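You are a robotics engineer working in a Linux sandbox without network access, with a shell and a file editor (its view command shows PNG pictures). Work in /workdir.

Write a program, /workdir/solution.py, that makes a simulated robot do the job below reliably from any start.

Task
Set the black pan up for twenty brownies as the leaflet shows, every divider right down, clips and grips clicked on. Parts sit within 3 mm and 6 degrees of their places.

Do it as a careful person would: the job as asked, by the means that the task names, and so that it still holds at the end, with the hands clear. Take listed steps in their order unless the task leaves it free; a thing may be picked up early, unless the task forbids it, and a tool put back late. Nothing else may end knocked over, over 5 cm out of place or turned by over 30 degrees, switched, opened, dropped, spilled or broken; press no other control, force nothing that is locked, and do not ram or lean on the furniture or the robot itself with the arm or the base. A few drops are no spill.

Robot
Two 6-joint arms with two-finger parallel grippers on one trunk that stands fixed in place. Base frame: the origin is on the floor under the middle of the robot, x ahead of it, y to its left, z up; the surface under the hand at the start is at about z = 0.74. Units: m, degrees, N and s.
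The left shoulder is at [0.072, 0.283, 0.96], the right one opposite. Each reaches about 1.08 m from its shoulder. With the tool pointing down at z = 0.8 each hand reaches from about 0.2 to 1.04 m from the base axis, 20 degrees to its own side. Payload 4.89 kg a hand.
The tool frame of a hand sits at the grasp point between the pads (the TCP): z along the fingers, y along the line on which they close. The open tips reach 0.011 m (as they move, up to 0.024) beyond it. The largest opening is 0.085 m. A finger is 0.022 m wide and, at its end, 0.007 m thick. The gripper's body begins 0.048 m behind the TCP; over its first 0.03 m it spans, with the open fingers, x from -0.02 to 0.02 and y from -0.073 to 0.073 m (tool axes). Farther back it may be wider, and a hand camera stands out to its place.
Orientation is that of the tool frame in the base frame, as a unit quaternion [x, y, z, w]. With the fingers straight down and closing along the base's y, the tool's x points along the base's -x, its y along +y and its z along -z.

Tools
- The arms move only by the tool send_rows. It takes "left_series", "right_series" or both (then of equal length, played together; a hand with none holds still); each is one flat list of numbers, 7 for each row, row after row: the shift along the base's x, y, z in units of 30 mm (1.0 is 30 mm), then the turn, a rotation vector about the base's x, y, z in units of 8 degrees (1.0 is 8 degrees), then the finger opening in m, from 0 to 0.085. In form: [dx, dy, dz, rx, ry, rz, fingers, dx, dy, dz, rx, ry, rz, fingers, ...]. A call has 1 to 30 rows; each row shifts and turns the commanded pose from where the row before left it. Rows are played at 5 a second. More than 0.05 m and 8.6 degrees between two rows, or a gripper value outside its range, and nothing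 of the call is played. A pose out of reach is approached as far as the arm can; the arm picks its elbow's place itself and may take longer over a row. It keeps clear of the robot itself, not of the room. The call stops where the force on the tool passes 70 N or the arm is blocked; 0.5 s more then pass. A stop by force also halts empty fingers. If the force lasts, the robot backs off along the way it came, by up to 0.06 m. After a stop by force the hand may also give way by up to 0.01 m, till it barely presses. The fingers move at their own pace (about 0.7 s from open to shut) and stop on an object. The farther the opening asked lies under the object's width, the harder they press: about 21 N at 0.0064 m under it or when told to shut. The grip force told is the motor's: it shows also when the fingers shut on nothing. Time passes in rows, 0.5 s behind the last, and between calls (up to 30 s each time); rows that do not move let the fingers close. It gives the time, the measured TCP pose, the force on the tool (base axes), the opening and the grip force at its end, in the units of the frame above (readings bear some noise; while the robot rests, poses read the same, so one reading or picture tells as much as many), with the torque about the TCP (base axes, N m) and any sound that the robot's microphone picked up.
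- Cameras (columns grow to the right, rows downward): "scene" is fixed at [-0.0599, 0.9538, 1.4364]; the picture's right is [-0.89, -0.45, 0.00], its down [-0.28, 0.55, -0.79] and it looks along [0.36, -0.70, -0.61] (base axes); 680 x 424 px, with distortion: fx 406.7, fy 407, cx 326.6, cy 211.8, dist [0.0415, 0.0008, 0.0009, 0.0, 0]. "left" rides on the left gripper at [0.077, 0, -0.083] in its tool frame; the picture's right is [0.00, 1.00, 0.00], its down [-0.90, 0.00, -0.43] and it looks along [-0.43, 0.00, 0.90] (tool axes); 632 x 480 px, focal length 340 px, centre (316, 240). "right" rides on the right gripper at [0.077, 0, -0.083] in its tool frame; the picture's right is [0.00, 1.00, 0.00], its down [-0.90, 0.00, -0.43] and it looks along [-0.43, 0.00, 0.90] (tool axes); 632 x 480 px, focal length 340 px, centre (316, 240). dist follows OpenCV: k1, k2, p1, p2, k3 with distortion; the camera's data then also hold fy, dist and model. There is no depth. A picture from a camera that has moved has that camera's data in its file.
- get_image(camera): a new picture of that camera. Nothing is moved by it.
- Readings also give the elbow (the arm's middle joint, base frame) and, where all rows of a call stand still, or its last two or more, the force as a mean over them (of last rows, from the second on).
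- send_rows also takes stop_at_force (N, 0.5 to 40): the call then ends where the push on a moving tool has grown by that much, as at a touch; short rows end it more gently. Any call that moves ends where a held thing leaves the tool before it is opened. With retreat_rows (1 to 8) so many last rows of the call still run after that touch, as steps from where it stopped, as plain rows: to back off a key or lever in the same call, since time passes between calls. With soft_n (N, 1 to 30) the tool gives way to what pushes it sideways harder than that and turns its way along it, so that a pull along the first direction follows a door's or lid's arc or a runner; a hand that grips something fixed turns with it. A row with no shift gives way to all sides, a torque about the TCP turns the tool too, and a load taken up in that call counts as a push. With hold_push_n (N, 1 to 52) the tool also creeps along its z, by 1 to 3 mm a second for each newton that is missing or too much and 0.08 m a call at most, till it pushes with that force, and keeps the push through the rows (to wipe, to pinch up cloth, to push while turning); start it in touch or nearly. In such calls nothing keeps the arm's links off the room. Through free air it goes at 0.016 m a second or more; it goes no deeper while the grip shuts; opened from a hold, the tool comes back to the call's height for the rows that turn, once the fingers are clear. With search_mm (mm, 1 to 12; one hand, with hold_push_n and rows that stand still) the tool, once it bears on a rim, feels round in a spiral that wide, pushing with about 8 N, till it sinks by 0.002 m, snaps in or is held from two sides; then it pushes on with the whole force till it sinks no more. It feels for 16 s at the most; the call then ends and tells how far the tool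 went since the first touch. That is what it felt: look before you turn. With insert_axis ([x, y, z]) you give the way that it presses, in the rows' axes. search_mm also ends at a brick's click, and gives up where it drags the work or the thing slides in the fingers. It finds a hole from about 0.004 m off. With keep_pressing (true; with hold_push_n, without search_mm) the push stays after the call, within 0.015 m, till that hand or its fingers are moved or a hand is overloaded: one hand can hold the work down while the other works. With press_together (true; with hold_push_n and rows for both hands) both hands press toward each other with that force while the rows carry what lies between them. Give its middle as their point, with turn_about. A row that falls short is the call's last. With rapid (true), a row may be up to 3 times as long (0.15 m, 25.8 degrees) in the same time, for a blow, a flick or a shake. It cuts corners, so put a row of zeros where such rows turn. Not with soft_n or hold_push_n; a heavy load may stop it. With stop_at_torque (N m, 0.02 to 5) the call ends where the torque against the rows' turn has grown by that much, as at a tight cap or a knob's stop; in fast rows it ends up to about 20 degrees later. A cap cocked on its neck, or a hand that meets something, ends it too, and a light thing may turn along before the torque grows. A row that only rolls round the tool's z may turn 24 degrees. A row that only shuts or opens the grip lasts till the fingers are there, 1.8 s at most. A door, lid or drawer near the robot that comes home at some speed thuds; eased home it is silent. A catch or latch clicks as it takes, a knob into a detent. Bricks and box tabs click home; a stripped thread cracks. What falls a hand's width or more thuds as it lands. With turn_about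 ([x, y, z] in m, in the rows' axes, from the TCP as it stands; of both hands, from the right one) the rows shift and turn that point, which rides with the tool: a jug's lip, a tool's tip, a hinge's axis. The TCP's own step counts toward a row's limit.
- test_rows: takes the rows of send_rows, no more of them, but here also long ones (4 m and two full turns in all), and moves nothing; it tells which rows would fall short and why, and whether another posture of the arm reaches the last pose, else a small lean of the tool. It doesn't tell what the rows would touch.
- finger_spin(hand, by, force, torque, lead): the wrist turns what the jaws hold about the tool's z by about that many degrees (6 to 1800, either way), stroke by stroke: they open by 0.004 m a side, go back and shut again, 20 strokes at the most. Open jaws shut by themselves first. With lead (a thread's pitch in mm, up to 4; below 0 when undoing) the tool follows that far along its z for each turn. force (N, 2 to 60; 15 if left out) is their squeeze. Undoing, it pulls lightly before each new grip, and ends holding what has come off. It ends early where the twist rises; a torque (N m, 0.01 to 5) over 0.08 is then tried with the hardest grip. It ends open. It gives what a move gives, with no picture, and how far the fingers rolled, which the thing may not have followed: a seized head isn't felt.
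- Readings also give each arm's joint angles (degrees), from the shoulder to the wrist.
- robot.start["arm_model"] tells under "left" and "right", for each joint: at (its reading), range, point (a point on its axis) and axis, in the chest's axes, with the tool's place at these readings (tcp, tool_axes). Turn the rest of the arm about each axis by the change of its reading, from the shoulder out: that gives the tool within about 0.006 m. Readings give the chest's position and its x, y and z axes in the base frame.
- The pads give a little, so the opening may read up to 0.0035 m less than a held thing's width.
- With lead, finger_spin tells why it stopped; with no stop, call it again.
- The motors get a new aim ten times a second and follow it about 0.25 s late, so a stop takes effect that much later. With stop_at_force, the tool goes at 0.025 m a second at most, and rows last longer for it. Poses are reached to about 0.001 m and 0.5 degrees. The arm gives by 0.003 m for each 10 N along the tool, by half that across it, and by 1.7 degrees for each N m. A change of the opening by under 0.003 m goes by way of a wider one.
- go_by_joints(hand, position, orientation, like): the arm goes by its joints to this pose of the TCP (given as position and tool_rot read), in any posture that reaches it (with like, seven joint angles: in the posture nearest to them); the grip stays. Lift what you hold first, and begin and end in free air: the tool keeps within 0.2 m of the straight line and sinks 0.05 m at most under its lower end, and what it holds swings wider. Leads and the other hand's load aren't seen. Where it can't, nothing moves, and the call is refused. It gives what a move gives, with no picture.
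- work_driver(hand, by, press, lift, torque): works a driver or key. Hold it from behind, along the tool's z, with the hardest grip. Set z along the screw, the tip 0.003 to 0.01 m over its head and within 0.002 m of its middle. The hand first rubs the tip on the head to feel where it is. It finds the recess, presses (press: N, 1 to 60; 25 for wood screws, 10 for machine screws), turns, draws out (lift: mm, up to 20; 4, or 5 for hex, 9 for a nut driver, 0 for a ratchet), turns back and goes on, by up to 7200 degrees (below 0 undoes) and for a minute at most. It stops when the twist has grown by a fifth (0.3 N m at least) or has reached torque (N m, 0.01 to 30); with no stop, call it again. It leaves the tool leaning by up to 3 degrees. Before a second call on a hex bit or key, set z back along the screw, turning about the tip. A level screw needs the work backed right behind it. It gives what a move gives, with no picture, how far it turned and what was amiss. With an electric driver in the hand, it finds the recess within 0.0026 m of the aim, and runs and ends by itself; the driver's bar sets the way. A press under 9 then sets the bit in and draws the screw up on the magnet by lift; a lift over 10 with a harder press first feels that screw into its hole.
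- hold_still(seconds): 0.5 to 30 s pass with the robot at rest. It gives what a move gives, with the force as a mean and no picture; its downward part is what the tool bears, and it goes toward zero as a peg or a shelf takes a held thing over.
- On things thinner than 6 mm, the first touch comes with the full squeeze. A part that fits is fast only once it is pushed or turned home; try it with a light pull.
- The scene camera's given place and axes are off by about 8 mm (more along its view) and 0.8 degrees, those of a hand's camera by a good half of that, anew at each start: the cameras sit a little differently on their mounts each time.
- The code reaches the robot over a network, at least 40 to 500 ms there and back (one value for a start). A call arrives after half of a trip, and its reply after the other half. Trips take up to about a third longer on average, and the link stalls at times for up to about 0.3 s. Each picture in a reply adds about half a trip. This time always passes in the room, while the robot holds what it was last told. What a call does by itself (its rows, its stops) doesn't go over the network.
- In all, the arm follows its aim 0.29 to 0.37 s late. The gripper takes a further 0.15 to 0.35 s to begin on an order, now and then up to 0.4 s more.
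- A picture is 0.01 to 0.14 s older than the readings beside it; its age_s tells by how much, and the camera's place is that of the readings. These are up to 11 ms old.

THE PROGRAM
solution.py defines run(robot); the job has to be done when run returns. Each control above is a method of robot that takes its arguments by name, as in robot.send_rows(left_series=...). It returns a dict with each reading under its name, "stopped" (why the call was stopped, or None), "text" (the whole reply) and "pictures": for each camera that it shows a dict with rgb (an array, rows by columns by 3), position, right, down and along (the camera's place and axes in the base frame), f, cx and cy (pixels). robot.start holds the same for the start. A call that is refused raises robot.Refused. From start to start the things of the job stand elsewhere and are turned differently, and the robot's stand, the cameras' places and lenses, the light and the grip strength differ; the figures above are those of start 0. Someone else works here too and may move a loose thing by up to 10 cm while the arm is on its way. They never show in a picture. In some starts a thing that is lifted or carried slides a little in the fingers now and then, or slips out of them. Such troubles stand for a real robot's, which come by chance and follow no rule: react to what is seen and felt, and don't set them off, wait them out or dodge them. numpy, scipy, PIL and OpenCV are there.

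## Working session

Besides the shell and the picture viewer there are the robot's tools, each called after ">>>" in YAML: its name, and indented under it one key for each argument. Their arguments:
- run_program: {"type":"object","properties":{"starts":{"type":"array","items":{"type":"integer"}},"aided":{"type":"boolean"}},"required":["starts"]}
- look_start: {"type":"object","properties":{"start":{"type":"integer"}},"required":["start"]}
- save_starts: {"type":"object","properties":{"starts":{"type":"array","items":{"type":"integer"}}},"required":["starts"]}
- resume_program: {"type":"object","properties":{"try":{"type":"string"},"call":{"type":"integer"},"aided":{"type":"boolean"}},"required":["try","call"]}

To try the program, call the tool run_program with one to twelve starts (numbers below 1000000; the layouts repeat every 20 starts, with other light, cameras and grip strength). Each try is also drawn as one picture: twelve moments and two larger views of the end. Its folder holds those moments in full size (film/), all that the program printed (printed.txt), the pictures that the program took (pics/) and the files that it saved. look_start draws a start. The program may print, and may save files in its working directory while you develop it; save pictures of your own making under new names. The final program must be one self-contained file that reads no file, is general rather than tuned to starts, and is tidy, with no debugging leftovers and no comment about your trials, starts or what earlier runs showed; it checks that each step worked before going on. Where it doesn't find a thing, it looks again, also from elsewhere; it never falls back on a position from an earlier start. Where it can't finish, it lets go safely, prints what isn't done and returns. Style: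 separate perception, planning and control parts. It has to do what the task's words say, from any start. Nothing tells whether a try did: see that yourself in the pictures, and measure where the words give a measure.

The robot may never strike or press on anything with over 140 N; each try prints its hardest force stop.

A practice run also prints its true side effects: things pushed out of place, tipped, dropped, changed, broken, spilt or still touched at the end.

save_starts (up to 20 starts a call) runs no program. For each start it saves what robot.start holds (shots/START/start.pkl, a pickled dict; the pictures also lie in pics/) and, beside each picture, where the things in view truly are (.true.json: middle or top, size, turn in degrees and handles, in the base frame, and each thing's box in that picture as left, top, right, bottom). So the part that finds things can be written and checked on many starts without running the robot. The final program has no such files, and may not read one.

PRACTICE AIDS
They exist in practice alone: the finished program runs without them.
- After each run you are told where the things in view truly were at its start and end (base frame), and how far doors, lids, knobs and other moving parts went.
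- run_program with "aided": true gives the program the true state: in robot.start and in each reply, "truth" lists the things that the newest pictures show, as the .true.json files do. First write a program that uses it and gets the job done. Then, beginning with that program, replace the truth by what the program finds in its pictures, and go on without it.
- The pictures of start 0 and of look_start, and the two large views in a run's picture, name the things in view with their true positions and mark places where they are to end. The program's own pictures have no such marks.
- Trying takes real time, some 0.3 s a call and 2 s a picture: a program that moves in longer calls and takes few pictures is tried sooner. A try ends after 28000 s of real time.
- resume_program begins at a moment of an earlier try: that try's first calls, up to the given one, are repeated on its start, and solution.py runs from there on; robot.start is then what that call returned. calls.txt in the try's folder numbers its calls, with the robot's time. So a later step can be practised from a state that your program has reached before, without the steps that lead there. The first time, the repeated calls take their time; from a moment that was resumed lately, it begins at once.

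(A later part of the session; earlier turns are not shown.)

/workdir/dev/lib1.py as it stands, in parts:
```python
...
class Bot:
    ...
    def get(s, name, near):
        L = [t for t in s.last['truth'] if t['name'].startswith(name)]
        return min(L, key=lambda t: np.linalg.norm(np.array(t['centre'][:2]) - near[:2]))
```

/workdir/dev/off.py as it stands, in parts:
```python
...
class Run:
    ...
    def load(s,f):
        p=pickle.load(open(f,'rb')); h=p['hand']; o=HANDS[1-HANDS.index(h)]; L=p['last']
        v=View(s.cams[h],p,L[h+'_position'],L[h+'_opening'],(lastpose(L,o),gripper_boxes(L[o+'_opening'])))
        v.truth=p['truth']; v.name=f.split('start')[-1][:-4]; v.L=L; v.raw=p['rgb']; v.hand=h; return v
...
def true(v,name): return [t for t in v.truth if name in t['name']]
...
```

```bash
cd /workdir && cat src/b_perception.py
```

```text
# ======================================================================================
# Perception
# ======================================================================================

CAMERA_TILT = 25.5
CAMERA_IN_TOOL = pose(0.077, 0, -0.083, pitch=-CAMERA_TILT) @ pose(yaw=90)
ORIENTATIONS = 8


def freedom(x, y, z, roll, pitch, yaw):
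    """How far a pose may be off along (mm) and about (degrees) its own axes."""
    return np.r_[np.array([x, y, z]) * MM, np.radians([roll, pitch, yaw])]


STANDING = freedom(20, 20, 0.01, 0.005, 0.005, 20)
ANY_WAY = freedom(20, 20, 20, 20, 20, 20)
MOUNT_PLAY = freedom(4, 4, 4, 0.5, 0.5, 0.5)


class Camera:
    """What is learnt about one hand's camera: its seat on the mount and its colour of the table."""

    def __init__(self):
        self.mount = np.eye(4)
        self.white = None


class View:
    """One picture of a hand's camera, with the pose of the tool that took it."""

    def __init__(self, camera, picture, tcp, opening, other_hand):
        self.camera = camera
        self.focal = np.array([picture['f'], picture.get('fy', picture['f'])])
        self.centre = np.array([picture['cx'], picture['cy']]) - 0.5
        rgb = np.asarray(picture['rgb'], np.float32)
        if picture.get('dist') is not None:
            matrix = np.array([[self.focal[0], 0, self.centre[0]], [0, self.focal[1], self.centre[1]], [0, 0, 1]])
            rgb = cv2.undistort(rgb, matrix, np.array(picture['dist'], float))
        axes = Rotation.from_matrix(np.array([picture['right'], picture['down'], picture['along']]).T)
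        self.tool = pose(*tcp)
        self.tool[:3, :3] = axes.as_matrix() @ CAMERA_IN_TOOL[:3, :3].T
        self.size = np.array(rgb.shape[1::-1])
        self.blind = self._mask([(self.tool, gripper_boxes(opening)[3:]), other_hand])
        if camera.white is None:
            pixels = rgb[~self.blind]
            low, high = np.percentile(pixels.sum(1), (50, 85))
            camera.white = np.median(pixels[(pixels.sum(1) >= low) & (pixels.sum(1) <= high)], axis=0)
        self.rgb = cv2.GaussianBlur(rgb, (0, 0), 0.5) / camera.white
        self._signals, self._responses = {}, {}

    @property
    def eye(self):
        return self.tool @ CAMERA_IN_TOOL @ self.camera.mount

    def project(self, points):
        local = apply(inverse(self.eye), points)
        return local[..., :2] / np.maximum(local[..., 2:], 1e-3) * self.focal + self.centre, local[..., 2]

    def rays(self, pixels):
        return np.c_[(pixels - self.centre) / self.focal, np.ones(len(pixels))] @ self.eye[:3, :3].T

    def shows(self, pixels, depths, border=4):
        inside = (depths > 0.02) & (pixels > border).all(-1) & (pixels < self.size - 1 - border).all(-1)
        return inside & ~self.at(self.blind, pixels)

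    def at(self, image, pixels, *layer):
        index = np.clip(pixels + 0.5, 0, self.size - 1).astype(np.int32)
        return image[(*layer, index[..., 1], index[..., 0])]

    def _mask(self, bodies, margin=4):
        mask = np.zeros(self.size[::-1], np.uint8)
        for frame, boxes in bodies:
            for points in corners(boxes):
                pixels, depths = self.project(apply(frame, points))
                if (depths > 0.005).sum() >= 3:
                    cv2.fillConvexPoly(mask, cv2.convexHull(pixels[depths > 0.005].astype(np.int32)), 1)
        return cv2.dilate(mask, np.ones((2 * margin + 1,) * 2, np.uint8)) > 0

    def signal(self, colour):
        """An image that is high on things of this colour. Steel mirrors, so it has none of its own."""
        if colour not in self._signals:
            r, g, b = np.moveaxis(self.rgb, 2, 0)
            excess = {'teal': (g, r), 'red': (r, g), 'brass': (g, b), 'wood': (r, b)}
            if colour in excess:
                more, less = excess[colour]
                image = np.clip((more - less) / (more + less + 0.1) / 0.3, 0, 1)[..., None]
            else:
                image = 1 - self.rgb.mean(2, keepdims=True) if colour == 'black' else self.rgb
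            self._signals[colour] = np.ascontiguousarray(image, np.float32)
        return self._signals[colour]

    def likeness(self, colour):
        """From 0 to 1, how much each pixel looks like the colour."""
        key = 'like ' + colour
        if key not in self._signals:
            r, g, b = np.moveaxis(cv2.GaussianBlur(self.rgb, (0, 0), 1.0), 2, 0)
            light = (r + g + b) / 3
            grey = np.maximum(np.abs(r - b), np.abs(r - g)) / (light + 0.15) < 0.25
            self._signals[key] = {
                'black': grey & (light < 0.45),
                'steel': grey & (light > 0.22),
                'teal': (g > 1.25 * r + 0.02) & (b > 1.15 * r),
                'red': (r > 1.6 * g + 0.03) & (b > 0.55 * g),
                'brass': (g > 1.5 * b + 0.02) & (r > g) & (r < 1.6 * g),
                'wood': (r > 1.35 * b + 0.02) & (r < 1.75 * g),
            }[colour].astype(np.float32)
        return self._signals[key]

    def response(self, colour, reach):
        """For each orientation, how strongly an edge of it shows within `reach` pixels."""
        if (colour, reach) not in self._responses:
            image = cv2.GaussianBlur(self.signal(colour), (0, 0), 0.8).reshape(*self.size[::-1], -1)
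            gy, gx = np.gradient(image, axis=(0, 1))
            best = (gx ** 2 + gy ** 2).argmax(2)[..., None]
            gx, gy = (np.take_along_axis(g, best, 2)[..., 0] for g in (gx, gy))
            strength = np.clip(np.hypot(gx, gy) / (0.03 if colour == 'steel' else 0.08), 0, 1) * ~self.blind
            direction = np.arctan2(gy, gx)
            disc = cv2.getStructuringElement(cv2.MORPH_ELLIPSE, (2 * reach - 1,) * 2)
            layers = [strength * np.cos(direction - k * np.pi / ORIENTATIONS) ** 16 for k in range(ORIENTATIONS)]
            self._responses[colour, reach] = np.array(
                [cv2.GaussianBlur(cv2.dilate(layer.astype(np.float32), disc), (0, 0), reach / 2) for layer in layers])
        return self._responses[colour, reach]


def contour(view, shape, frame, others):
    """The points of the shape's edges at which, in this view, it ends against something else.

    Gives the points (shape's frame), their pixels, and the normals that point off the shape.
    """
    points = apply(frame, shape.points)
    pixels, depths = view.project(points)
    along = view.project(points + shape.directions @ frame[:3, :3].T * MM)[0] - pixels
    length = np.linalg.norm(along, axis=1)
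    keep = view.shows(pixels, depths) & (length * depths > 0.3 * MM * view.focal[0])
    index, pixels, depths = np.flatnonzero(keep), pixels[keep], depths[keep]
    normals = along[keep][:, ::-1] * [-1, 1] / length[keep, None]

    def depth(boxes, where, offset):
        return first_hit(apply(inverse(where), view.eye[:3, 3]), view.rays(pixels + offset * normals) @ where[:3, :3], boxes)

    plus, minus = depth(shape.boxes, frame, 0.1), depth(shape.boxes, frame, -0.1)
    normals = np.where((plus > minus)[:, None], normals, -normals)
    keep = (np.abs(np.minimum(plus, minus) - depths) < 2 * MM) & np.isinf(np.maximum(plus, minus))
    index, pixels, depths, normals = index[keep], pixels[keep], depths[keep], normals[keep]
    keep = np.isinf(depth(shape.boxes, frame, 2.0))
    for other, where in others:
        keep &= np.minimum(depth(other.boxes, where, 1.5), depth(other.boxes, where, -1.5)) > depths - 1.5 * MM
    return shape.points[index[keep]], pixels[keep], normals[keep]


def edge_offsets(view, colour, pixels, normals, reach):
    """How far along each normal the picture's edge lies (NaN for none); near and strong edges win."""
    step = 0.25
    offsets = np.arange(-reach - 1.25, reach + 1.3, step)
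    sideways = normals[:, ::-1] * [-1, 1]
    profile = 0
    for shift in (-1.5, 0, 1.5):
        grid = (pixels[:, None] + offsets[:, None] * normals[:, None] + shift * sideways[:, None]).astype(np.float32)
        values = cv2.remap(view.signal(colour), grid[..., 0], grid[..., 1], cv2.INTER_CUBIC, borderMode=cv2.BORDER_REPLICATE)
        profile = profile + values.reshape(len(pixels), len(offsets), -1) / 3
    drop = profile[:, :-6] - profile[:, 6:]
    slope = np.sqrt((drop ** 2).mean(2)) if colour == 'steel' else np.maximum(drop[..., 0], 0)
    offsets = offsets[4:-4]
    before, here, after = slope[:, :-2], slope[:, 1:-1], slope[:, 2:]
    peak = (here >= before) & (here > after) & (here > (0.025 if colour == 'steel' else 0.06))
    merit = np.where(peak, np.sqrt(here) * np.exp(-(offsets / reach) ** 2), 0)
    rows, best = np.arange(len(pixels)), merit.argmax(1)
    a, b, c = before[rows, best], here[rows, best], after[rows, best]
    return np.where(merit[rows, best] > 0, offsets[best] + step / 2 * (a - c) / np.minimum(a - 2 * b + c, -1e-9), np.nan)


class Fit:
    """A fitted pose, the share of the expected edge points that show, their number, and its uncertainty."""

    def __init__(self, frame, support, count, spread):
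        self.pose, self.support, self.count, self.spread = frame, support, count, spread

    def holds(self, support=0.6, count=30):
        return self.support >= support and self.count >= count


def fit(views, shape, frame, play=STANDING, others=(), reaches=(8, 5, 3, 2, 2), calibrate=False):
    """Moves the shape till its contour lies on the pictures' edges.

    With `calibrate` the cameras' mounts are fitted along with it.
    """
    cameras = list({id(view.camera): view.camera for view in views}.values()) if calibrate else []
    prior = 1 / np.concatenate([play, [0.4]] + [MOUNT_PLAY] * len(cameras)) ** 2
    guess, swell, support, count, information = frame, 0.0, 0.0, 0, np.diag(prior)
    for reach in reaches:
        matches, count = [], 0
        for view in views:
            points, pixels, normals = contour(view, shape, frame, others)
            if len(points):
                offsets = edge_offsets(view, shape.colour, pixels + swell * normals, normals, reach) + swell
                found = np.isfinite(offsets)
                matches.append((view, points[found], (pixels + offsets[:, None] * normals)[found], normals[found]))
                count += len(points)
        if sum(len(match[1]) for match in matches) < 6:
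            return Fit(guess, 0.0, count, play)
        for _ in range(4):
            rows, misses = [], []
            for view, points, targets, normals in matches:
                local = apply(inverse(view.eye) @ frame, points)
                pull = normals * view.focal / local[:, 2:]
                pull = np.c_[pull, -(pull * local[:, :2]).sum(1) / local[:, 2]]
                on_shape = pull @ view.eye[:3, :3].T @ frame[:3, :3]
                on_mount = -np.c_[pull, np.cross(local, pull)]
                rows.append(np.hstack([on_shape, np.cross(points, on_shape), np.ones((len(points), 1))]
                                      + [on_mount * (camera is view.camera) for camera in cameras]))
                misses.append(((targets - view.project(apply(frame, points))[0]) * normals).sum(1) - swell)
            rows, misses = np.vstack(rows), np.concatenate(misses)
            weights = 0.5 / (1 + (misses / max(0.5, reach / 4)) ** 2)
            state = np.concatenate([untwist(inverse(guess) @ frame), [swell]] + [untwist(c.mount) for c in cameras])
            information = rows.T @ (rows * weights[:, None]) + np.diag(prior)
            step = np.linalg.solve(information, rows.T @ (weights * misses) - prior * state)
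            frame, swell = frame @ twist(step[:6]), float(np.clip(swell + step[6], -1.2, 1.2))
            for camera, change in zip(cameras, step[7:].reshape(-1, 6)):
                camera.mount = camera.mount @ twist(change)
        support = (np.abs(misses) < 1.2).sum() / count
    return Fit(frame, support, count, np.sqrt(np.diag(np.linalg.inv(information))[:6]))


def rate(views, shape, frames, reach):
    """For many poses at once, how well the shape's colour and outline show there (0 to 1)."""
    points, directions = shape.outline
    scores = []

    def project(view, chunk, model):
        relative = (inverse(view.eye) @ chunk).astype(np.float32)
        local = model.astype(np.float32) @ relative[:, :3, :3].transpose(0, 2, 1) + relative[:, None, :3, 3]
        pixels = local[..., :2] / np.maximum(local[..., 2:], 1e-3) * np.float32(view.focal) + np.float32(view.centre)
        return pixels, view.shows(pixels, local[..., 2])

    for chunk in np.array_split(frames, 1 + len(frames) // 3000):
        total = count = 0
        for view in views:
            pixels, seen = project(view, chunk, shape.patches)
            total, count = total + (view.at(view.likeness(shape.colour), pixels) * seen).sum(1), count + seen.sum(1)
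        score = (total + 0.2) / (count + 0.5)
        likely = score > 0.4
        total = count = 0
        for view in views:
            pixels, seen = project(view, chunk[likely], points)
            along = project(view, chunk[likely], points + directions * 5 * MM)[0] - pixels
            layer = np.round(np.arctan2(along[..., 0], -along[..., 1]) * ORIENTATIONS / np.pi).astype(int) % ORIENTATIONS
            total, count = total + (view.at(view.response(shape.colour, reach), pixels, layer) * seen).sum(1), count + seen.sum(1)
        score[likely] *= total / np.maximum(count + 4, 0.7 * len(points))
        scores.append(score * likely)
    return np.concatenate(scores)


def distinct(frames, scores, shape, number, apart):
    """The best-rated poses that differ from each other; half a turn makes no difference."""
    extent = np.diag(shape.high - shape.low) / 2
    chosen = []
    for index in np.argsort(-scores)[:3000]:
        middle, axes = apply(frames[index], shape.middle), extent @ frames[index][:3, :3].T
        if all(np.linalg.norm(middle - m) + np.minimum(np.linalg.norm(axes - a, axis=1), np.linalg.norm(axes + a, axis=1)).max()
               > apart for _, m, a in chosen):
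            chosen.append((index, middle, axes))
            if len(chosen) == number:
                break
    return frames[[index for index, _, _ in chosen]]


def climb(views, shape, frame, play, random):
    """Improves a pose by trying ever smaller changes. Gives the pose and its rating."""
    free = (play > freedom(1, 1, 1, 1, 1, 1)) * np.r_[[1.0] * 3, np.minimum(1 / (shape.high - shape.low).max() * 2, [40] * 3)]
    for reach, size in ((6, 6 * MM), (6, 4 * MM), (4, 3 * MM), (2, 2 * MM), (2, 1 * MM)):
        steps = random.normal(size=(40 * np.count_nonzero(free), 6)) * free * size
        steps[0] = 0
        changes = np.tile(np.eye(4), (len(steps), 1, 1))
        changes[:, :3, :3], changes[:, :3, 3] = Rotation.from_rotvec(steps[:, 3:]).as_matrix(), steps[:, :3]
        scores = rate(views, shape, frame @ changes, reach)
        frame = frame @ changes[scores.argmax()]
    return frame, scores.max()


def search(views, shape, frames, play=STANDING, others=(), number=8):
    """Looks for the shape at and near these poses. Gives (rating, fit) pairs, the best first."""
    if not len(frames):
        return []
    random, found = np.random.default_rng(0), []
    for frame in distinct(frames, rate(views, shape, frames, 6), shape, number, 0.02):
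        frame, _ = climb(views, shape, frame, play, random)
        result = fit(views, shape, frame, play, others, reaches=(4, 3, 2, 2))
        found.append((rate(views, shape, result.pose[None], 2)[0], result))
    return sorted(found, key=lambda pair: -pair[0] * pair[1].support)


def standing_poses(views, shape, centre, radius, turn=180):
    """Upright poses on the table round a place, wherever the views show some of the shape's colour."""
    size = (shape.high - shape.low).max()
    step = np.clip(size / 20, 5 * MM, 12 * MM)
    line = np.arange(-radius, radius + step / 2, step)
    places = np.stack(np.meshgrid(line + centre[0], line + centre[1], [TABLE_Z]), -1).reshape(-1, 3)
    likely = np.zeros(len(places), bool)
    for view in views:
        pixels, depths = view.project(places + [0, 0, shape.patches[:, 2].mean()])
        near = cv2.dilate(view.likeness(shape.colour), np.ones((5, 5), np.uint8))
        likely |= view.shows(pixels, depths) & (view.at(near, pixels) > 0) | (size > 0.1) & view.at(view.blind, pixels)
    turns = np.array([pose(yaw=yaw) for yaw in np.arange(0, turn, np.degrees(2 * step / size))])
    frames = np.tile(turns, (likely.sum(), 1, 1))
    frames[:, :3, 3] = np.repeat(places[likely], len(turns), axis=0)
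    return frames
```

```bash
cd /workdir && cat dev/lib1.py dev/e10.py dev/off.py
```

```text
import numpy as np, cv2, time, pickle
from scipy.spatial.transform import Rotation as Rot
np.set_printoptions(precision=4, suppress=True, linewidth=200)
DOWN = Rot.from_quat([0, 1, 0, 0])
CAM_T = np.array([0.077, 0, -0.083])
def rz(d): return Rot.from_euler('z', d, degrees=True)
def tool(a): return Rot.from_euler('ZYX', a, degrees=True) * DOWN
def W(c, yaw, v): return np.array(c) + rz(yaw).apply(v)

class Bot:
    def __init__(s, robot):
        s.r = robot; s.last = dict(robot.start); s.truth = robot.start.get('truth')
        s.open = {h: min(0.085, robot.start[h + '_opening']) for h in ('left', 'right')}
        s.cp = {}; s.ca = {h: np.zeros(3) for h in s.open}
        for h in s.open: s.sync(h)
    def sync(s, h):
        s.cp[h] = s.pos(h)
        a = (s.rot(h) * DOWN.inv()).as_euler('ZYX', degrees=True)
        j = s.last[h + '_joint angles']; y = j[6] - j[0] if h == 'left' else j[0] - j[6]
        a[0] += 360 * round((y - a[0]) / 360); s.ca[h] = a
    def note(s, rep):
        s.last.update(rep); return rep
    def pos(s, h): return np.array(s.last[h + '_position'])
    def rot(s, h): return Rot.from_quat(s.last[h + '_tool_rot'])
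    def move(s, h, p=None, a=None, op=None, step=0.035, astep=7.5, extra=0, **kw):
        if op is not None: s.open[h] = op
        p = s.cp[h] if p is None else np.array(p, float)
        a = s.ca[h] if a is None else np.array(a, float)
        n = max(1, int(np.ceil(np.linalg.norm(p - s.cp[h]) / step)), int(np.ceil(np.linalg.norm(a - s.ca[h]) / astep)))
        rows = []
        for i in range(n):
            R0 = tool(s.ca[h] + (a - s.ca[h]) * i / n); R1 = tool(s.ca[h] + (a - s.ca[h]) * (i + 1) / n)
            rows.append(list((p - s.cp[h]) / n / 0.03) + list(np.degrees((R1 * R0.inv()).as_rotvec()) / 8) + [s.open[h]])
        rows += [[0] * 6 + [s.open[h]]] * extra
        s.cp[h] = p; s.ca[h] = a
        for i in range(0, len(rows), 30):
            rep = s.note(s.r.send_rows(**{h + '_series': [float(v) for r in rows[i:i + 30] for v in r]}, **kw))
            if rep['stopped']:
                print('STOPPED', rep['stopped'][:200] if 'as much as was asked' not in rep['stopped'] else 'touch', rep.get('heard'), s.pos(h)); s.cp[h] = s.pos(h); break
        return rep
    def rel(s, h, d, **kw): return s.move(h, s.cp[h] + d, **kw)
    def grip(s, h, op): return s.move(h, op=op)
    def pic(s, cam, name=None):
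        rep = s.note(s.r.get_image(camera=cam))
        p = rep['pictures'][cam]
        if name:
            cv2.imwrite(name + '.png', p['rgb'][..., ::-1])
            pickle.dump(dict(p, hand=cam, truth=rep.get('truth'), last={k: v for k, v in s.last.items() if k != 'pictures'}, cp=dict(s.cp), ca=dict(s.ca)), open(name + '.pkl', 'wb'))
        return p
    def view(s, h, target, a, dist, name=None):
        R = tool(a)
        s.move(h, np.array(target) - R.apply([-0.431, 0, 0.902]) * dist - R.apply(CAM_T), a, extra=2)
        return s.pic(h, name)
    def show(s, h, tag=''):
        L = s.last
        print(tag, 't=%.1f' % L['t'], L[h + '_position'], 'cmd', s.cp[h], np.round((s.rot(h) * DOWN.inv()).as_euler('ZYX', degrees=True), 2), 'F', L[h + '_wrist_force'], 'T', L[h + '_ft_torque'], 'op', L[h + '_opening'], L[h + '_finger_force'], L.get('stopped'), [l for l in L['text'].split('\n') if not l.startswith(('left', 'right', 'chest', 't:'))])
    def tell(s, *names):
        for t in s.last.get('truth', []):
            if t['name'].startswith(names): print('   truth', t['name'], t['centre'], t['size'], t['yaw'], t['tilt'], t['foot_top_z'])
    def fine(s, h, p, a=None, step=0.005, soft=30, **kw):
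        s.cp[h] = s.pos(h)
        return s.move(h, p, a, step=step, soft_n=soft, **kw)
    def push(s, h, f, n=10, **kw):
        rep = s.note(s.r.send_rows(**{h + '_series': ([0.0] * 6 + [s.open[h]]) * n}, hold_push_n=f, **kw))
        s.cp[h] = s.pos(h); return rep
    def get(s, name, near):
        L = [t for t in s.last['truth'] if t['name'].startswith(name)]
        return min(L, key=lambda t: np.linalg.norm(np.array(t['centre'][:2]) - near[:2]))
import traceback
def near_angle(a, ref, per=180): return ref + (a - ref + per / 2) % per - per / 2
def run(robot):
    b = Bot(robot); K = {}; cnt = [0]
    def pic(h, name):
        cnt[0] += 1
        b.pic(h, '%03d_%s' % (cnt[0], name)); absorb()
    def absorb():
        for t in b.last.get('truth', []):
            L = K.setdefault(t['name'], [])
            c = np.array(t['centre'])
            if t['name'] in ('square-cornered baking pan', 'lifting insert', 'strip holder', 'leaflet'):
                if L and t['name'] != 'lifting insert' and (np.linalg.norm(c - L[0]['centre']) > 0.0025 or abs(t['yaw'] - L[0]['yaw']) > 1.5): print('MOVED', t['name'], L[0]['centre'], L[0]['yaw'], '->', t['centre'], t['yaw'], 't', b.last['t'], 'hands', b.pos('left'), b.pos('right'))
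                L[:] = [t]
    def view(h, target, a, dist, name):
        R = tool(a)
        go(h, np.array(target) - R.apply([-0.431, 0, 0.902]) * dist - R.apply(CAM_T), a, extra=2)
        pic(h, name)
    def go(h, p, a=None, **kw):
        rep = b.move(h, p, a, **kw)
        e = np.linalg.norm(b.pos(h) - b.cp[h]); ea = np.degrees((b.rot(h) * tool(b.ca[h]).inv()).magnitude())
        if e > 0.007 or ea > 2:
            print('SHORT', h, p, a, b.pos(h), round(ea, 1), [l for l in rep['text'].split('\n') if not l.startswith(('left', 'right', 'chest', 't:'))]); b.sync(h)
        if rep.get('heard'): print('HEARD', rep['heard'])
        return rep
    def obj(name):
        t = K[name][0]; return np.array(t['centre'][:2] + [0.74]), t['yaw']
    def inhand(h, name, tag):
        t = b.get(name, b.pos(h)) if any(x['name'].startswith(name) for x in b.last['truth']) else None
        if t is None: print('   ', tag, 'not seen'); return
        d = b.rot(h).inv().apply(np.array(t['centre']) - b.pos(h)) * 1000
        print('   ', tag, 't=%.0f' % b.last['t'], 'rel', d.round(1), 'yaw', round(near_angle(t['yaw'] - b.ca[h][0], 0, 90), 1), 'tilt', t['tilt'], t['foot_top_z'], 'op', b.last[h + '_opening'], b.last[h + '_finger_force'], 'F', b.last[h + '_wrist_force'], 'T', b.last[h + '_ft_torque'])
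        return t
    PAN = 'square-cornered baking pan'
    absorb()
    for d in ([0.286, 0.324, 0.77], [0.5, 0.2, 0.8]):
        rep = robot.test_rows(left_series=list((np.array(d) - b.pos('left')) / 0.03) + [0, 0, 0, 0.04]); print('TEST', {k: v for k, v in rep.items() if k != 'truth'})
    view('left', [0.47, 0.5, 0.74], [0, 25, 0], 0.48, 'surveyL')
    small = {tuple(t['centre']): t for t in b.last['truth'] if t['name'] in ('rim clip', 'handle grip')}
    view('right', [0.45, -0.04, 0.74], [0, 25, 0], 0.48, 'surveyR')
    small.update({tuple(t['centre']): t for t in b.last['truth'] if t['name'] in ('rim clip', 'handle grip')})
    PARK = {'left': [0.42, 0.62, 1.05], 'right': [0.42, -0.42, 1.05]}
    go('left', PARK['left'], [0, 0, 0])
    for h in ('right', 'left'):
        pan, py = obj(PAN)
        for i, (y, p, d) in enumerate([(py, 25, 0.27), (py + 90, 0, 0.36), (py + 180, 25, 0.27), (py + 180, -5, 0.36)]):
            view(h, pan + [0, 0, 0.04], [y, p, 0], d, 'cal%s%d' % (h[0], i))
        go(h, PARK[h], [0, 0, 0])
    def seat(h, name, t, a, z0, z1, helper):
        go(h, t + [0, 0, z0 + 0.012], a, step=0.025)
        b.fine(h, t + [0, 0, z0], a); pic(h, name + '_own'); inhand(h, name.split('_')[0], 'hover')
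        if helper: pic(helper, name + '_side')
        if b.last[h + '_opening'] < 0.001: print('LOST', name); return False
        rep = b.fine(h, t + [0, 0, z1 - 0.004], step=0.004, soft=2, stop_at_force=4)
        print('    down dz=%.1f' % ((b.pos(h)[2] - 0.74 - z1) * 1000), 'dxy', ((b.pos(h) - t)[:2] * 1000).round(1), b.last[h + '_wrist_force'], b.last[h + '_ft_torque'], rep.get('heard'))
        return True
    # insert
    h = 'left'
    ins, iy = obj('lifting insert'); pan, py = obj(PAN)
    view('right', W(pan, py, [0.03, 0, 0.08]), [py + 180, -20, 0], 0.36, 'watchR')
    view(h, ins + [0, 0, 0.04], [near_angle(iy - 90, -45), 25, 0], 0.33, 'ins_look')
    for k in range(3):
        ins, iy = obj('lifting insert'); ty = near_angle(iy - 90, -45)
        g = W(ins, ty + 90, [0.1175, 0, 0.079])
        go(h, g + [0, 0, 0.07], [ty, 0, 0], op=0.03, extra=1); pic(h, 'ins_hover')
        if np.linalg.norm(obj('lifting insert')[0] - ins) < 0.002:
            b.fine(h, g, stop_at_force=5); pic(h, 'ins_at'); inhand(h, 'lifting', 'at')
            if np.linalg.norm(obj('lifting insert')[0] - ins) < 0.002: break
            go(h, g + [0, 0, 0.07])
        print('MOVED insert', ins, iy, obj('lifting insert'))
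        view(h, ins + [0, 0, 0.04], [ty, 25, 0], 0.33, 'ins_look')
    b.grip(h, 0); b.fine(h, g + [0, 0, 0.02]); go(h, g + [0, 0, 0.08], step=0.02); pic(h, 'ins_held'); inhand(h, 'lifting', 'lifted')
    pan, py = obj(PAN)
    if seat(h, 'lifting', W(pan, py, [-0.1177, 0, 0]), [py + 90, 0, -1.1], 0.079 + 0.068, 0.086, 'right'):
        b.grip(h, 0.014); go(h, b.cp[h] + [0, 0, 0.08], step=0.02)
    b.open[h] = 0.085
    view(h, pan + [0, 0, 0.04], [py + 90, 25, 0], 0.3, 'ins_after'); b.tell('lift', 'squ')
    go('right', PARK['right'], [90, 0, 0])
    view('left', W(pan, py, [0, 0, 0.08]), [py + 45, -15, 0], 0.42, 'watchL')
    h = 'right'
    zs = 0.010 + 0.02 + 0.024
    jobs = [(3, 'long', [0, 0.046], 180, 0.045), (2, 'long', [0, 0], 180, 0.085), (1, 'long', [0, -0.046], 180, 0.055)]
    jobs += [(-i, 'short', [x, 0], 90, 0.055) for i, x in enumerate((-0.069, -0.023, 0.023, 0.069))]
    for k, name, xy, dy, up in jobs:
        print('==', name, k)
        if k == 0: view('left', W(pan, py, [0, 0, 0.08]), [py + 10, -15, 0], 0.45, 'watchL')
        for i in range(3):
            hol, hy = obj('strip holder')
            g = W(hol, hy, [0, k * 0.033, 0.052])
            go(h, g + [0, 0, 0.1], [hy + 180, 0, 0], op=0.018, extra=1); pic(h, name + '_hover')
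            if np.linalg.norm(obj('strip holder')[0] - hol) < 0.002: break
        t = b.get(name, g); g[:2] = t['centre'][:2]; off = 0.023 * (name == 'short'); g = W(g, hy, [off, 0, 0])
        go(h, g + [0, 0, 0.035], step=0.02); b.fine(h, g, stop_at_force=6); pic(h, name + '_at'); inhand(h, name, 'at')
        b.grip(h, 0); b.fine(h, g + [0, 0, 0.02]); go(h, g + [0, 0, 0.11], step=0.03); pic(h, name + '_held'); inhand(h, name, 'lifted')
        ins, iy = obj('lifting insert'); pan, py = obj(PAN)
        if np.linalg.norm(ins - pan) > 0.004: ins = pan
        t = W(ins, py, [xy[0], xy[1] - off, 0])
        go(h, t + [0, 0, 0.162], [py + dy, 0, 0])
        if seat(h, name, t, [py + dy, 0, 0], zs + up, zs, 'left'):
            b.grip(h, 0.012)
        go(h, t + [0, 0, 0.162], step=0.02); pic(h, name + '_after'); inhand(h, name, 'after')
    go('right', PARK['right'], [0, 0, 0]); go('left', PARK['left'], [0, 0, 0])
    clips = [t for t in small.values() if t['name'] == 'rim clip']; grips = sorted([t for t in small.values() if t['name'] != 'rim clip'], key=lambda t: -t['centre'][1])
    todo = list(zip(clips, [([0, 0.0962], 0), ([0, -0.0962], 0)])) + list(zip(grips, [([-0.1524, 0], 90), ([0.1524, 0], 90)]))
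    for n, (t, (xy, dy)) in enumerate(todo):
        name = t['name'].split()[0]; h = 'left' if t['centre'][1] < 0.03 else 'right'
        o = 'left' if h == 'right' else 'right'; go(o, PARK[o], [0, 0, 0])
        print('==', name, n)
        for i in range(3):
            c = np.array(t['centre'][:2] + [0.74]); yaw = near_angle(t['yaw'] + (90 if name == 'handle' else 0), 0)
            g = c + [0, 0, 0.027]
            go(h, g + [0, 0, 0.11], [yaw, 0, 0], op=0.085, extra=1); pic(h, name + '_hover')
            t = b.get(name, c)
            if np.linalg.norm(t['centre'][:2] - c[:2]) < 0.002:
                go(h, g + [0, 0, 0.04], op=0.04, step=0.02); b.fine(h, g, stop_at_force=6); pic(h, name + '_at'); inhand(h, name, 'at')
                t = b.get(name, c)
                if np.linalg.norm(t['centre'][:2] - c[:2]) < 0.002: break
                go(h, g + [0, 0, 0.11])
            print('MOVED', name, c, t['centre'], t['yaw'])
        b.grip(h, 0); go(h, g + [0, 0, 0.11], step=0.025); pic(h, name + '_held'); inhand(h, name, 'lifted')
        pan, py = obj(PAN); t = W(pan, py, xy + [0]); a = [near_angle(py + dy, 0 if dy else -90), 0, 0]
        go(h, t + [0, 0, 0.137], a)
        if seat(h, name, t, a, 0.092, 0.078 if name == 'rim' else 0.075, None): b.grip(h, 0.032)
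        go(h, t + [0, 0, 0.15], step=0.02)
    go('right', PARK['right'], [0, 0, 0]); b.open['left'] = 0.085
    view('left', pan + [0, 0, 0.04], [0, 25, 0], 0.3, 'end_top'); view('left', pan + [0, 0, 0.04], [-45, -10, 0], 0.33, 'end_obl')
    b.tell('lift', 'squ', 'long', 'short', 'rim', 'handle')
    go('left', PARK['left'], [0, 0, 0])
import pickle,glob,time,sys
for f in ('a_geometry','b_perception'): exec(open('/workdir/src/%s.py'%f).read())
np.set_printoptions(precision=2,suppress=True,linewidth=200)
def lastpose(L,h):
    T=pose(*L[h+'_position']); T[:3,:3]=Rotation.from_quat(L[h+'_tool_rot']).as_matrix(); return T
class Run:
    def __init__(s,d):
        s.d=d; s.cams={h:Camera() for h in HANDS}
        s.get('surveyL'); s.get('surveyR')
    def files(s,pat): return sorted(glob.glob(s.d+'/*_'+pat+'.pkl'))
    def load(s,f):
        p=pickle.load(open(f,'rb')); h=p['hand']; o=HANDS[1-HANDS.index(h)]; L=p['last']
        v=View(s.cams[h],p,L[h+'_position'],L[h+'_opening'],(lastpose(L,o),gripper_boxes(L[o+'_opening'])))
        v.truth=p['truth']; v.name=f.split('start')[-1][:-4]; v.L=L; v.raw=p['rgb']; v.hand=h; return v
    def get(s,pat): return [s.load(f) for f in s.files(pat)]
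def true(v,name): return [t for t in v.truth if name in t['name']]
def tpose(t): return pose(t['centre'][0],t['centre'][1],t['foot_top_z'][0],t['yaw']+(90 if 'grip' in t['name'] and t['size'][0]<0.05 else 0))
def err(T,t):
    G=tpose(t); return np.r_[(T[:3,3]-G[:3,3])*1000,wrap(heading(T)-heading(G),180)]
def draw(v,items,z=1,gam=0.8,others=()):
    im=cv2.resize((255*(v.raw[...,::-1]/255.)**gam).astype(np.uint8),None,fx=z,fy=z,interpolation=cv2.INTER_CUBIC)
    for shape,T in items:
        _,px,n=contour(v,shape,T,others)
        for q in px: cv2.circle(im,tuple(((q+0.5)*z*16-8).astype(int)),10,(255,0,255),-1,cv2.LINE_AA,4)
    im=im[::-1,::-1].copy(); cv2.putText(im,v.name,(200,14),0,0.5,(255,0,0),1); return im
def sheet(ims,cols,name='/workdir/dev/v.png'):
    H=max(i.shape[0] for i in ims); W=max(i.shape[1] for i in ims)
    ims=[cv2.copyMakeBorder(i,0,H-i.shape[0]+2,0,W-i.shape[1]+2,0) for i in ims]
    while len(ims)%cols: ims.append(ims[0]*0)
    cv2.imwrite(name,np.vstack([np.hstack(ims[i:i+cols]) for i in range(0,len(ims),cols)]))
RUNS=sorted(glob.glob('/workdir/runs/01[12]_start*'),key=lambda s:int(s.split('start')[1]))
def calibrated(d):
    r=Run(d); M,r.pan=pickle.load(open('/workdir/dev/cal.pkl','rb'))[d]
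    for h in HANDS: r.cams[h].mount=M[h]
    return r
def rep(F): return ' '.join('%.2f/%.2f'%(a,f.support) for a,f in F[:4])
```

```bash
cd /workdir && cat dev/mont2.py dev/t2.py dev/t3.py && python3 dev/mont2.py 0.75 3 'runs/012_start5/*_long_hover.png' 'runs/012_start5/*_long_side.png' 'runs/012_start5/*_long_own.png' && ls runs/012_start5 | head -30
```

```text
import cv2,numpy as np,sys,glob
# mont2.py scale cols glob...
sc=float(sys.argv[1]); cols=int(sys.argv[2]); ims=[]
for g in sys.argv[3:]:
  for f in sorted(glob.glob(g)):
    im=cv2.imread(f)
    if im.shape[1]==632: im=im[::-1,::-1]
    im=cv2.resize(im,(int(632*sc),int(480*sc)),interpolation=cv2.INTER_AREA)
    cv2.putText(im,f.split('start')[-1][:-4],(int(200*sc),12),0,0.42,(255,0,0),1); ims.append(im)
while len(ims)%cols: ims.append(ims[0]*0)
cv2.imwrite('/workdir/dev/v.png',np.vstack([np.hstack(ims[i:i+cols]) for i in range(0,len(ims),cols)]))
exec(open('/workdir/dev/off.py').read())
out={}
for d in RUNS:
    r=Run(d); V=r.get('survey?'); t0=time.time()
    F=search(V,PAN,standing_poses(V,PAN,(0.5,0.13),0.25),number=3); t1=time.time()
    t=true(V[1],'pan')[0]; T=F[0][1].pose
    C=r.get('cal??')+V; f=fit(C,PAN,T,reaches=(14,10,6,4,3,2,2),calibrate=True)
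    print(d[-7:],err(f.pose,t),'sup %.2f'%f.support,f.spread[[0,1,5]]*[1000,1000,57],'%.1f %.1fs'%(t1-t0,time.time()-t1))
    out[d]=({h:r.cams[h].mount for h in HANDS},f.pose)
pickle.dump(out,open('/workdir/dev/cal.pkl','wb'))
exec(open('/workdir/dev/off.py').read())
ims=[]
for d in RUNS:
    r=calibrated(d); V=r.get('survey?'); print(d[-7:])
    t0=time.time(); fr=standing_poses(V,INSERT,(0.5,0.55),0.25); fr=fr[np.linalg.norm(fr[:,:2,3]-r.pan[:2,3],axis=1)>0.17]
    F=search(V,INSERT,fr,others=[(PAN,r.pan)],number=4); t=true(V[0],'insert')[0]; I=F[0][1].pose
    print('   ins',rep(F),err(I,t),'%.1fs'%(time.time()-t0), 'look',[ (lambda f:(err(f.pose,t),round(float(f.support),2)))(fit([v],INSERT,I,reaches=(4,3,2,2))) for v in r.get('ins_look')[:1]+r.get('ins_hover')[:1]+r.get('ins_at')[:1]])
    t0=time.time(); F=search(V,HOLDER,standing_poses(V,HOLDER,(0.45,-0.2),0.25),others=[(PAN,r.pan)],number=4); t=true(V[1],'holder')[0]; H=F[0][1].pose
    print('   hol',rep(F),err(H,t),'%.1fs'%(time.time()-t0))
    items=[(INSERT,I),(HOLDER,H)]
    for S,n in ((CLIP,'clip'),(GRIP,'grip')):
        t0=time.time(); F=search(V,S,standing_poses(V,S,(0.35,0.13),0.42),others=[(PAN,r.pan)],number=10)
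        T=true(V[0],n)+true(V[1],n); K=[]
        for a,f in F:
            if all(distance(f.pose,g.pose)>0.015 for _,g in K): K.append((a,f))
        print('  ',n,rep(K),[min((err(f.pose,t) for t in T),key=np.linalg.norm) for a,f in K[:2]],'%.1fs'%(time.time()-t0))
        items+=[(S,f.pose) for a,f in K[:2]]
    ims.append(draw(V[1],items))
sheet(ims[:9],3)
001_surveyL.pkl
001_surveyL.png
002_surveyR.pkl
002_surveyR.png
003_calr0.pkl
003_calr0.png
004_calr1.pkl
004_calr1.png
005_calr2.pkl
005_calr2.png
006_calr3.pkl
006_calr3.png
007_call0.pkl
007_call0.png
008_call1.pkl
008_call1.png
009_call2.pkl
009_call2.png
010_call3.pkl
010_call3.png
011_watchR.pkl
011_watchR.png
012_ins_look.pkl
012_ins_look.png
013_ins_hover.pkl
013_ins_hover.png
014_ins_at.pkl
014_ins_at.png
015_ins_held.pkl
015_ins_held.png
```

View /workdir/dev/v.png

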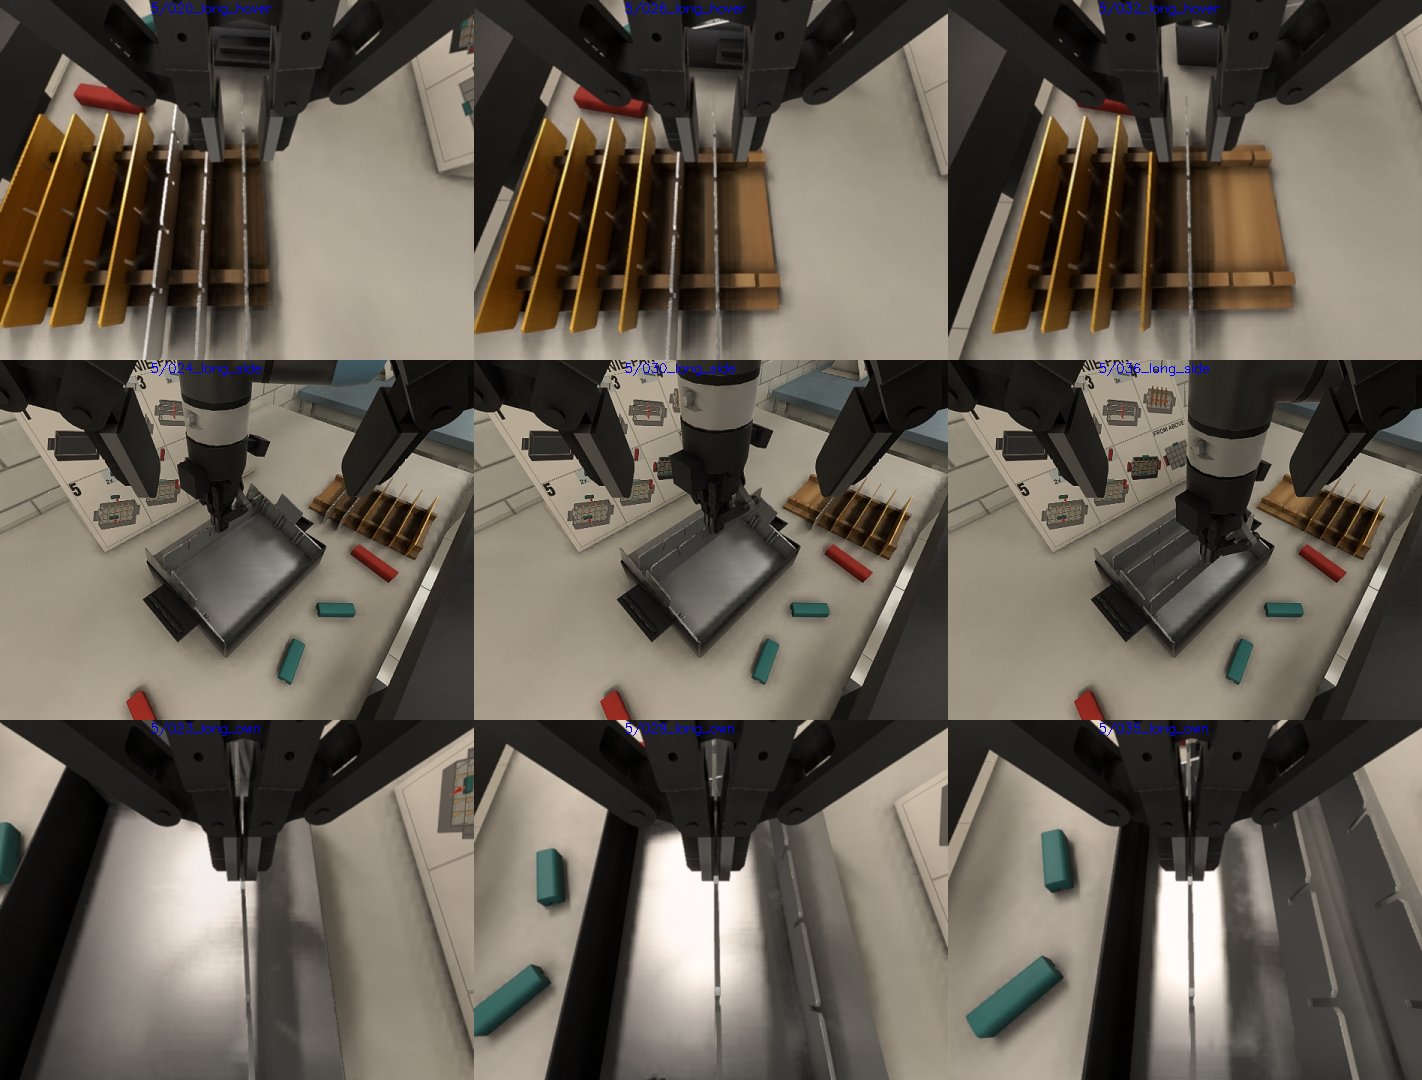

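```bash
cd /workdir && cat > dev/t4.py <<'E'
import json,glob,numpy as np
np.set_printoptions(precision=1,suppress=True,linewidth=200)
for s in (0,1,2,3,4,5):
    T=json.load(open('shots/%d/pics/000_scene.true.json'%s)) if glob.glob('shots/%d/pics/000_scene.true.json'%s) else json.load(open(glob.glob('shots/%d/**/*scene.true.json'%s,recursive=True)[0]))
    if isinstance(T,dict): T=T.get('things',T)
    if s==0: print(json.dumps(T)[:1500])
    H=[t for t in T if 'holder' in t['name']][0]; a=np.radians(H['yaw']); R=np.array([[np.cos(a),np.sin(a)],[-np.sin(a),np.cos(a)]])
    print(s,H['yaw'],[(R@(np.array(t['centre'][:2])-H['centre'][:2])*1000).round(1).tolist() for t in T if 'divider' in t['name']])
for s in range(20):
    T=json.load(open(glob.glob('shots/%d/**/*scene.true.json'%s,recursive=True)[0]))
    if isinstance(T,dict): T=T.get('things',T)
    print(s,[(t['name'][:5],t['centre'][:2],t['yaw']) for t in T if t['name'][:4] in ('leaf','squa','stri','lift')])
E
python3 dev/t4.py; grep -h "lifted" runs/012_start5/printed.txt | cut -c1-170
```

```text
[{"name": "square-cornered baking pan", "centre": [0.481, 0.126, 0.768], "size": [0.327, 0.195, 0.057], "yaw": -94.0, "tilt": 0, "foot_top_z": [0.74, 0.797], "box": [233, 150, 338, 225]}, {"name": "lifting insert", "centre": [0.419, 0.584, 0.78], "size": [0.238, 0.186, 0.08], "yaw": 31.0, "tilt": 0, "foot_top_z": [0.74, 0.82], "box": [121, 264, 261, 356]}, {"name": "long divider", "centre": [0.437, -0.198, 0.768], "size": [0.23, 0.002, 0.04], "yaw": -77.0, "tilt": 0, "foot_top_z": [0.748, 0.788], "box": [340, 121, 354, 162]}, {"name": "long divider", "centre": [0.469, -0.19, 0.768], "size": [0.23, 0.002, 0.04], "yaw": -77.0, "tilt": 0, "foot_top_z": [0.748, 0.788], "box": [331, 120, 345, 161]}, {"name": "long divider", "centre":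 [0.501, -0.183, 0.768], "size": [0.23, 0.002, 0.04], "yaw": -77.0, "tilt": 0, "foot_top_z": [0.748, 0.788], "box": [321, 119, 336, 156]}, {"name": "short divider", "centre": [0.309, -0.229, 0.768], "size": [0.184, 0.002, 0.04], "yaw": -77.0, "tilt": 0, "foot_top_z": [0.748, 0.788], "box": [382, 137, 388, 163]}, {"name": "short divider", "centre": [0.341, -0.221, 0.768], "size": [0.184, 0.002, 0.04], "yaw": -77.0, "tilt": 0, "foot_top_z": [0.748, 0.788], "box": [372, 126, 381, 162]}, {"name": "short divider", "centre": [0.373, -0.213, 0.768], "size": [0.184, 0.002, 0.04], "yaw": -77.0, "tilt": 0, "foot_top_z": [0.748, 0.788], "box": [362, 126, 371, 161]}, {"name": "short divider", "centre": [0.405, -0.206, 0.768], "size": [0.184, 0.002, 0.04], "yaw": -
0 -77.0 [[-0.6, 33.0], [-1.2, 66.0], [-0.8, 98.7], [0.8, -98.7], [0.2, -65.7], [-0.4, -32.8], [0.0, 0.0]]
1 -107.0 [[-0.5, 32.3], [-0.2, 65.8], [-0.7, 98.1], [0.0, -99.3], [0.5, -66.8], [-0.2, -33.5], [0.0, 0.0]]
2 -111.0 [[0.1, 33.2], [0.5, 65.5], [0.6, 98.8], [0.7, -99.4], [0.7, -66.1], [-0.1, -33.2], [0.0, 0.0]]
3 -71.0 [[0.6, 32.6], [0.3, 65.5], [1.0, 98.0], [-0.3, -99.3], [-0.7, -66.4], [-0.0, -33.8], [0.0, 0.0]]
4 -102.0 [[0.2, 32.8], [0.2, 66.5], [0.4, 99.2], [-1.4, -99.5], [-1.4, -65.7], [-1.2, -33.0], [0.0, 0.0]]
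5 -88.0 [[0.2, 33.0], [-0.7, 66.1], [-0.5, 99.1], [0.7, -66.1], [-0.2, -33.0], [0.0, 0.0]]
0 [('squar', [0.481, 0.126], -94.0), ('lifti', [0.419, 0.584], 31.0), ('leafl', [0.736, 0.079], -92.0), ('strip', [0.405, -0.206], -77.0)]
1 [('squar', [0.466, 0.176], -94.0), ('lifti', [0.488, 0.582], -36.0), ('leafl', [0.734, 0.206], -87.0), ('strip', [0.502, -0.155], -107.0)]
2 [('squar', [0.467, 0.15], -95.0), ('lifti', [0.464, 0.493], 80.0), ('strip', [0.434, -0.206], -111.0), ('leafl', [0.732, 0.064], -82.0)]
3 [('squar', [0.543, 0.161], -89.0), ('lifti', [0.505, 0.515], 34.0), ('strip', [0.395, -0.19], -71.0), ('leafl', [0.803, 0.126], -90.0)]
4 [('squar', [0.59, 0.146], -95.0), ('lifti', [0.577, 0.445], 173.0), ('strip', [0.556, -0.224], -102.0), ('leafl', [0.848, 0.118], -90.0)]
5 [('squar', [0.446, 0.125], -93.0), ('lifti', [0.449, 0.552], 104.0), ('leafl', [0.744, 0.053], -95.0), ('strip', [0.329, -0.203], -88.0)]
6 [('squar', [0.551, 0.18], -87.0), ('lifti', [0.511, 0.532], 73.0), ('leafl', [0.792, 0.21], -96.0), ('strip', [0.556, -0.159], -85.0)]
7 [('squar', [0.553, 0.136], -94.0), ('lifti', [0.543, 0.542], 89.0), ('leafl', [0.79, 0.207], -93.0), ('strip', [0.59, -0.191], -84.0)]
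8 [('squar', [0.475, 0.224], -81.0), ('lifti', [0.429, 0.635], -123.0), ('strip', [0.422, -0.122], -79.0), ('leafl', [0.723, 0.181], -89.0)]
9 [('squar', [0.444, 0.137], -97.0), ('lifti', [0.462, 0.461], 179.0), ('leafl', [0.737, 0.163], -86.0), ('strip', [0.493, -0.209], -84.0)]
10 [('squar', [0.497, 0.207], -91.0), ('lifti', [0.484, 0.579], -170.0), ('leafl', [0.737, 0.237], -87.0), ('strip', [0.582, -0.157], -83.0)]
11 [('squar', [0.508, 0.161], -89.0), ('lifti', [0.445, 0.518], -84.0), ('strip', [0.519, -0.139], -97.0), ('leafl', [0.773, 0.089], -87.0)]
12 [('squar', [0.561, 0.126], -88.0), ('lifti', [0.63, 0.59], 130.0), ('strip', [0.574, -0.207], -80.0), ('leafl', [0.81, 0.185], -94.0)]
13 [('squar', [0.516, 0.05], -91.0), ('lifti', [0.458, 0.436], -17.0), ('strip', [0.533, -0.249], -93.0), ('leafl', [0.784, 0.136], -92.0)]
14 [('squar', [0.493, 0.145], -86.0), ('lifti', [0.487, 0.429], 2.0), ('strip', [0.465, -0.264], -115.0), ('leafl', [0.795, 0.083], -91.0)]
15 [('squar', [0.471, 0.185], -98.0), ('lifti', [0.508, 0.542], -101.0), ('leafl', [0.725, 0.105], -90.0), ('strip', [0.438, -0.207], -118.0)]
16 [('squar', [0.486, 0.085], -92.0), ('lifti', [0.469, 0.523], -126.0), ('leafl', [0.723, 0.124], -96.0), ('strip', [0.401, -0.241], -72.0)]
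17 [('squar', [0.573, 0.08], -92.0), ('lifti', [0.545, 0.437], -117.0), ('leafl', [0.839, 0.137], -94.0), ('strip', [0.561, -0.255], -119.0)]
18 [('squar', [0.55, 0.154], -95.0), ('lifti', [0.499, 0.533], 65.0), ('strip', [0.584, -0.198], -82.0), ('leafl', [0.831, 0.218], -96.0)]
19 [('squar', [0.464, 0.176], -101.0), ('lifti', [0.439, 0.554], 39.0), ('leafl', [0.724, 0.125], -95.0), ('strip', [0.449, -0.204], -74.0)]
    lifted t=64 rel [  -0.8 -116.8   41.6] yaw 0.0 tilt 1 [0.815, 0.899] op 0.0034 28.1 F [-0.4, 0.3, -1.8] T [0.34, 0.09, -0.02]
    lifted t=96 rel [-0.2 -0.3 24.3] yaw 0.0 tilt 0 [0.857, 0.897] op 0.0021 26.0 F [0.3, -0.2, -0.4] T [0.01, 0.04, 0.03]
    lifted t=120 rel [-0.4 -0.1 23.8] yaw 0.0 tilt 0 [0.857, 0.897] op 0.0023 25.9 F [0.2, -0.8, -0.2] T [0.0, 0.0, -0.02]
    lifted t=144 rel [-0.6  0.4 24.1] yaw 0.0 tilt 0 [0.859, 0.899] op 0.0021 25.7 F [0.0, 0.7, -0.2] T [0.03, 0.04, 0.01]
    lifted t=171 rel [-22.5  -0.3  23.8] yaw 0.0 tilt 0 [0.859, 0.899] op 0.002 26.0 F [0.4, 0.2, 0.6] T [0.0, -0.02, 0.0]
    lifted t=196 rel [-23.3   0.4  24.9] yaw 0.0 tilt 0 [0.856, 0.896] op 0.002 25.6 F [-0.6, 0.5, -0.3] T [-0.01, 0.01, -0.03]
    lifted t=220 rel [-23.    0.3  23.6] yaw -1.0 tilt 1 [0.858, 0.898] op 0.0023 26.1 F [0.6, -0.9, -1.1] T [-0.02, 0.0, -0.02]
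    lifted t=243 rel [-22.6  -1.9 132.6] yaw 0.0 tilt 0 [0.748, 0.788] op 0.0 25.9 F [0.2, 0.0, 1.1] T [0.02, -0.03, 0.02]
    lifted t=272 rel [-1.  -0.2 19.6] yaw -1.0 tilt 0 [0.85, 0.866] op 0.0197 31.5 F [-0.5, 0.3, 0.2] T [-0.02, 0.0, 0.04]
    lifted t=297 rel [-0.3  0.1 19.7] yaw 0.0 tilt 0 [0.848, 0.865] op 0.0199 32.0 F [0.6, -0.3, -0.6] T [0.03, 0.0, 0.03]
    lifted t=323 rel [-0.2  0.4 18.1] yaw 0.0 tilt 0 [0.85, 0.868] op 0.0222 31.8 F [-0.3, 0.9, -0.6] T [-0.01, 0.01, 0.0]
    lifted t=350 rel [ 1.3  0.3 18.2] yaw 0.0 tilt 0 [0.85, 0.868] op 0.0217 32.4 F [0.1, 0.4, 0.0] T [0.0, 0.0, 0.01]
```

```bash
cd /workdir && python3 dev/mont2.py 1 3 'runs/012_start5/*_end_top.png' 'runs/012_start5/*_end_obl.png' 'runs/012_start5/*_lifting_side.png' 'runs/012_start5/*_ins_after.png' 'runs/012_start5/*_surveyR.png' 'runs/012_start5/*_calr1.png'
```

```text
(no output)
```

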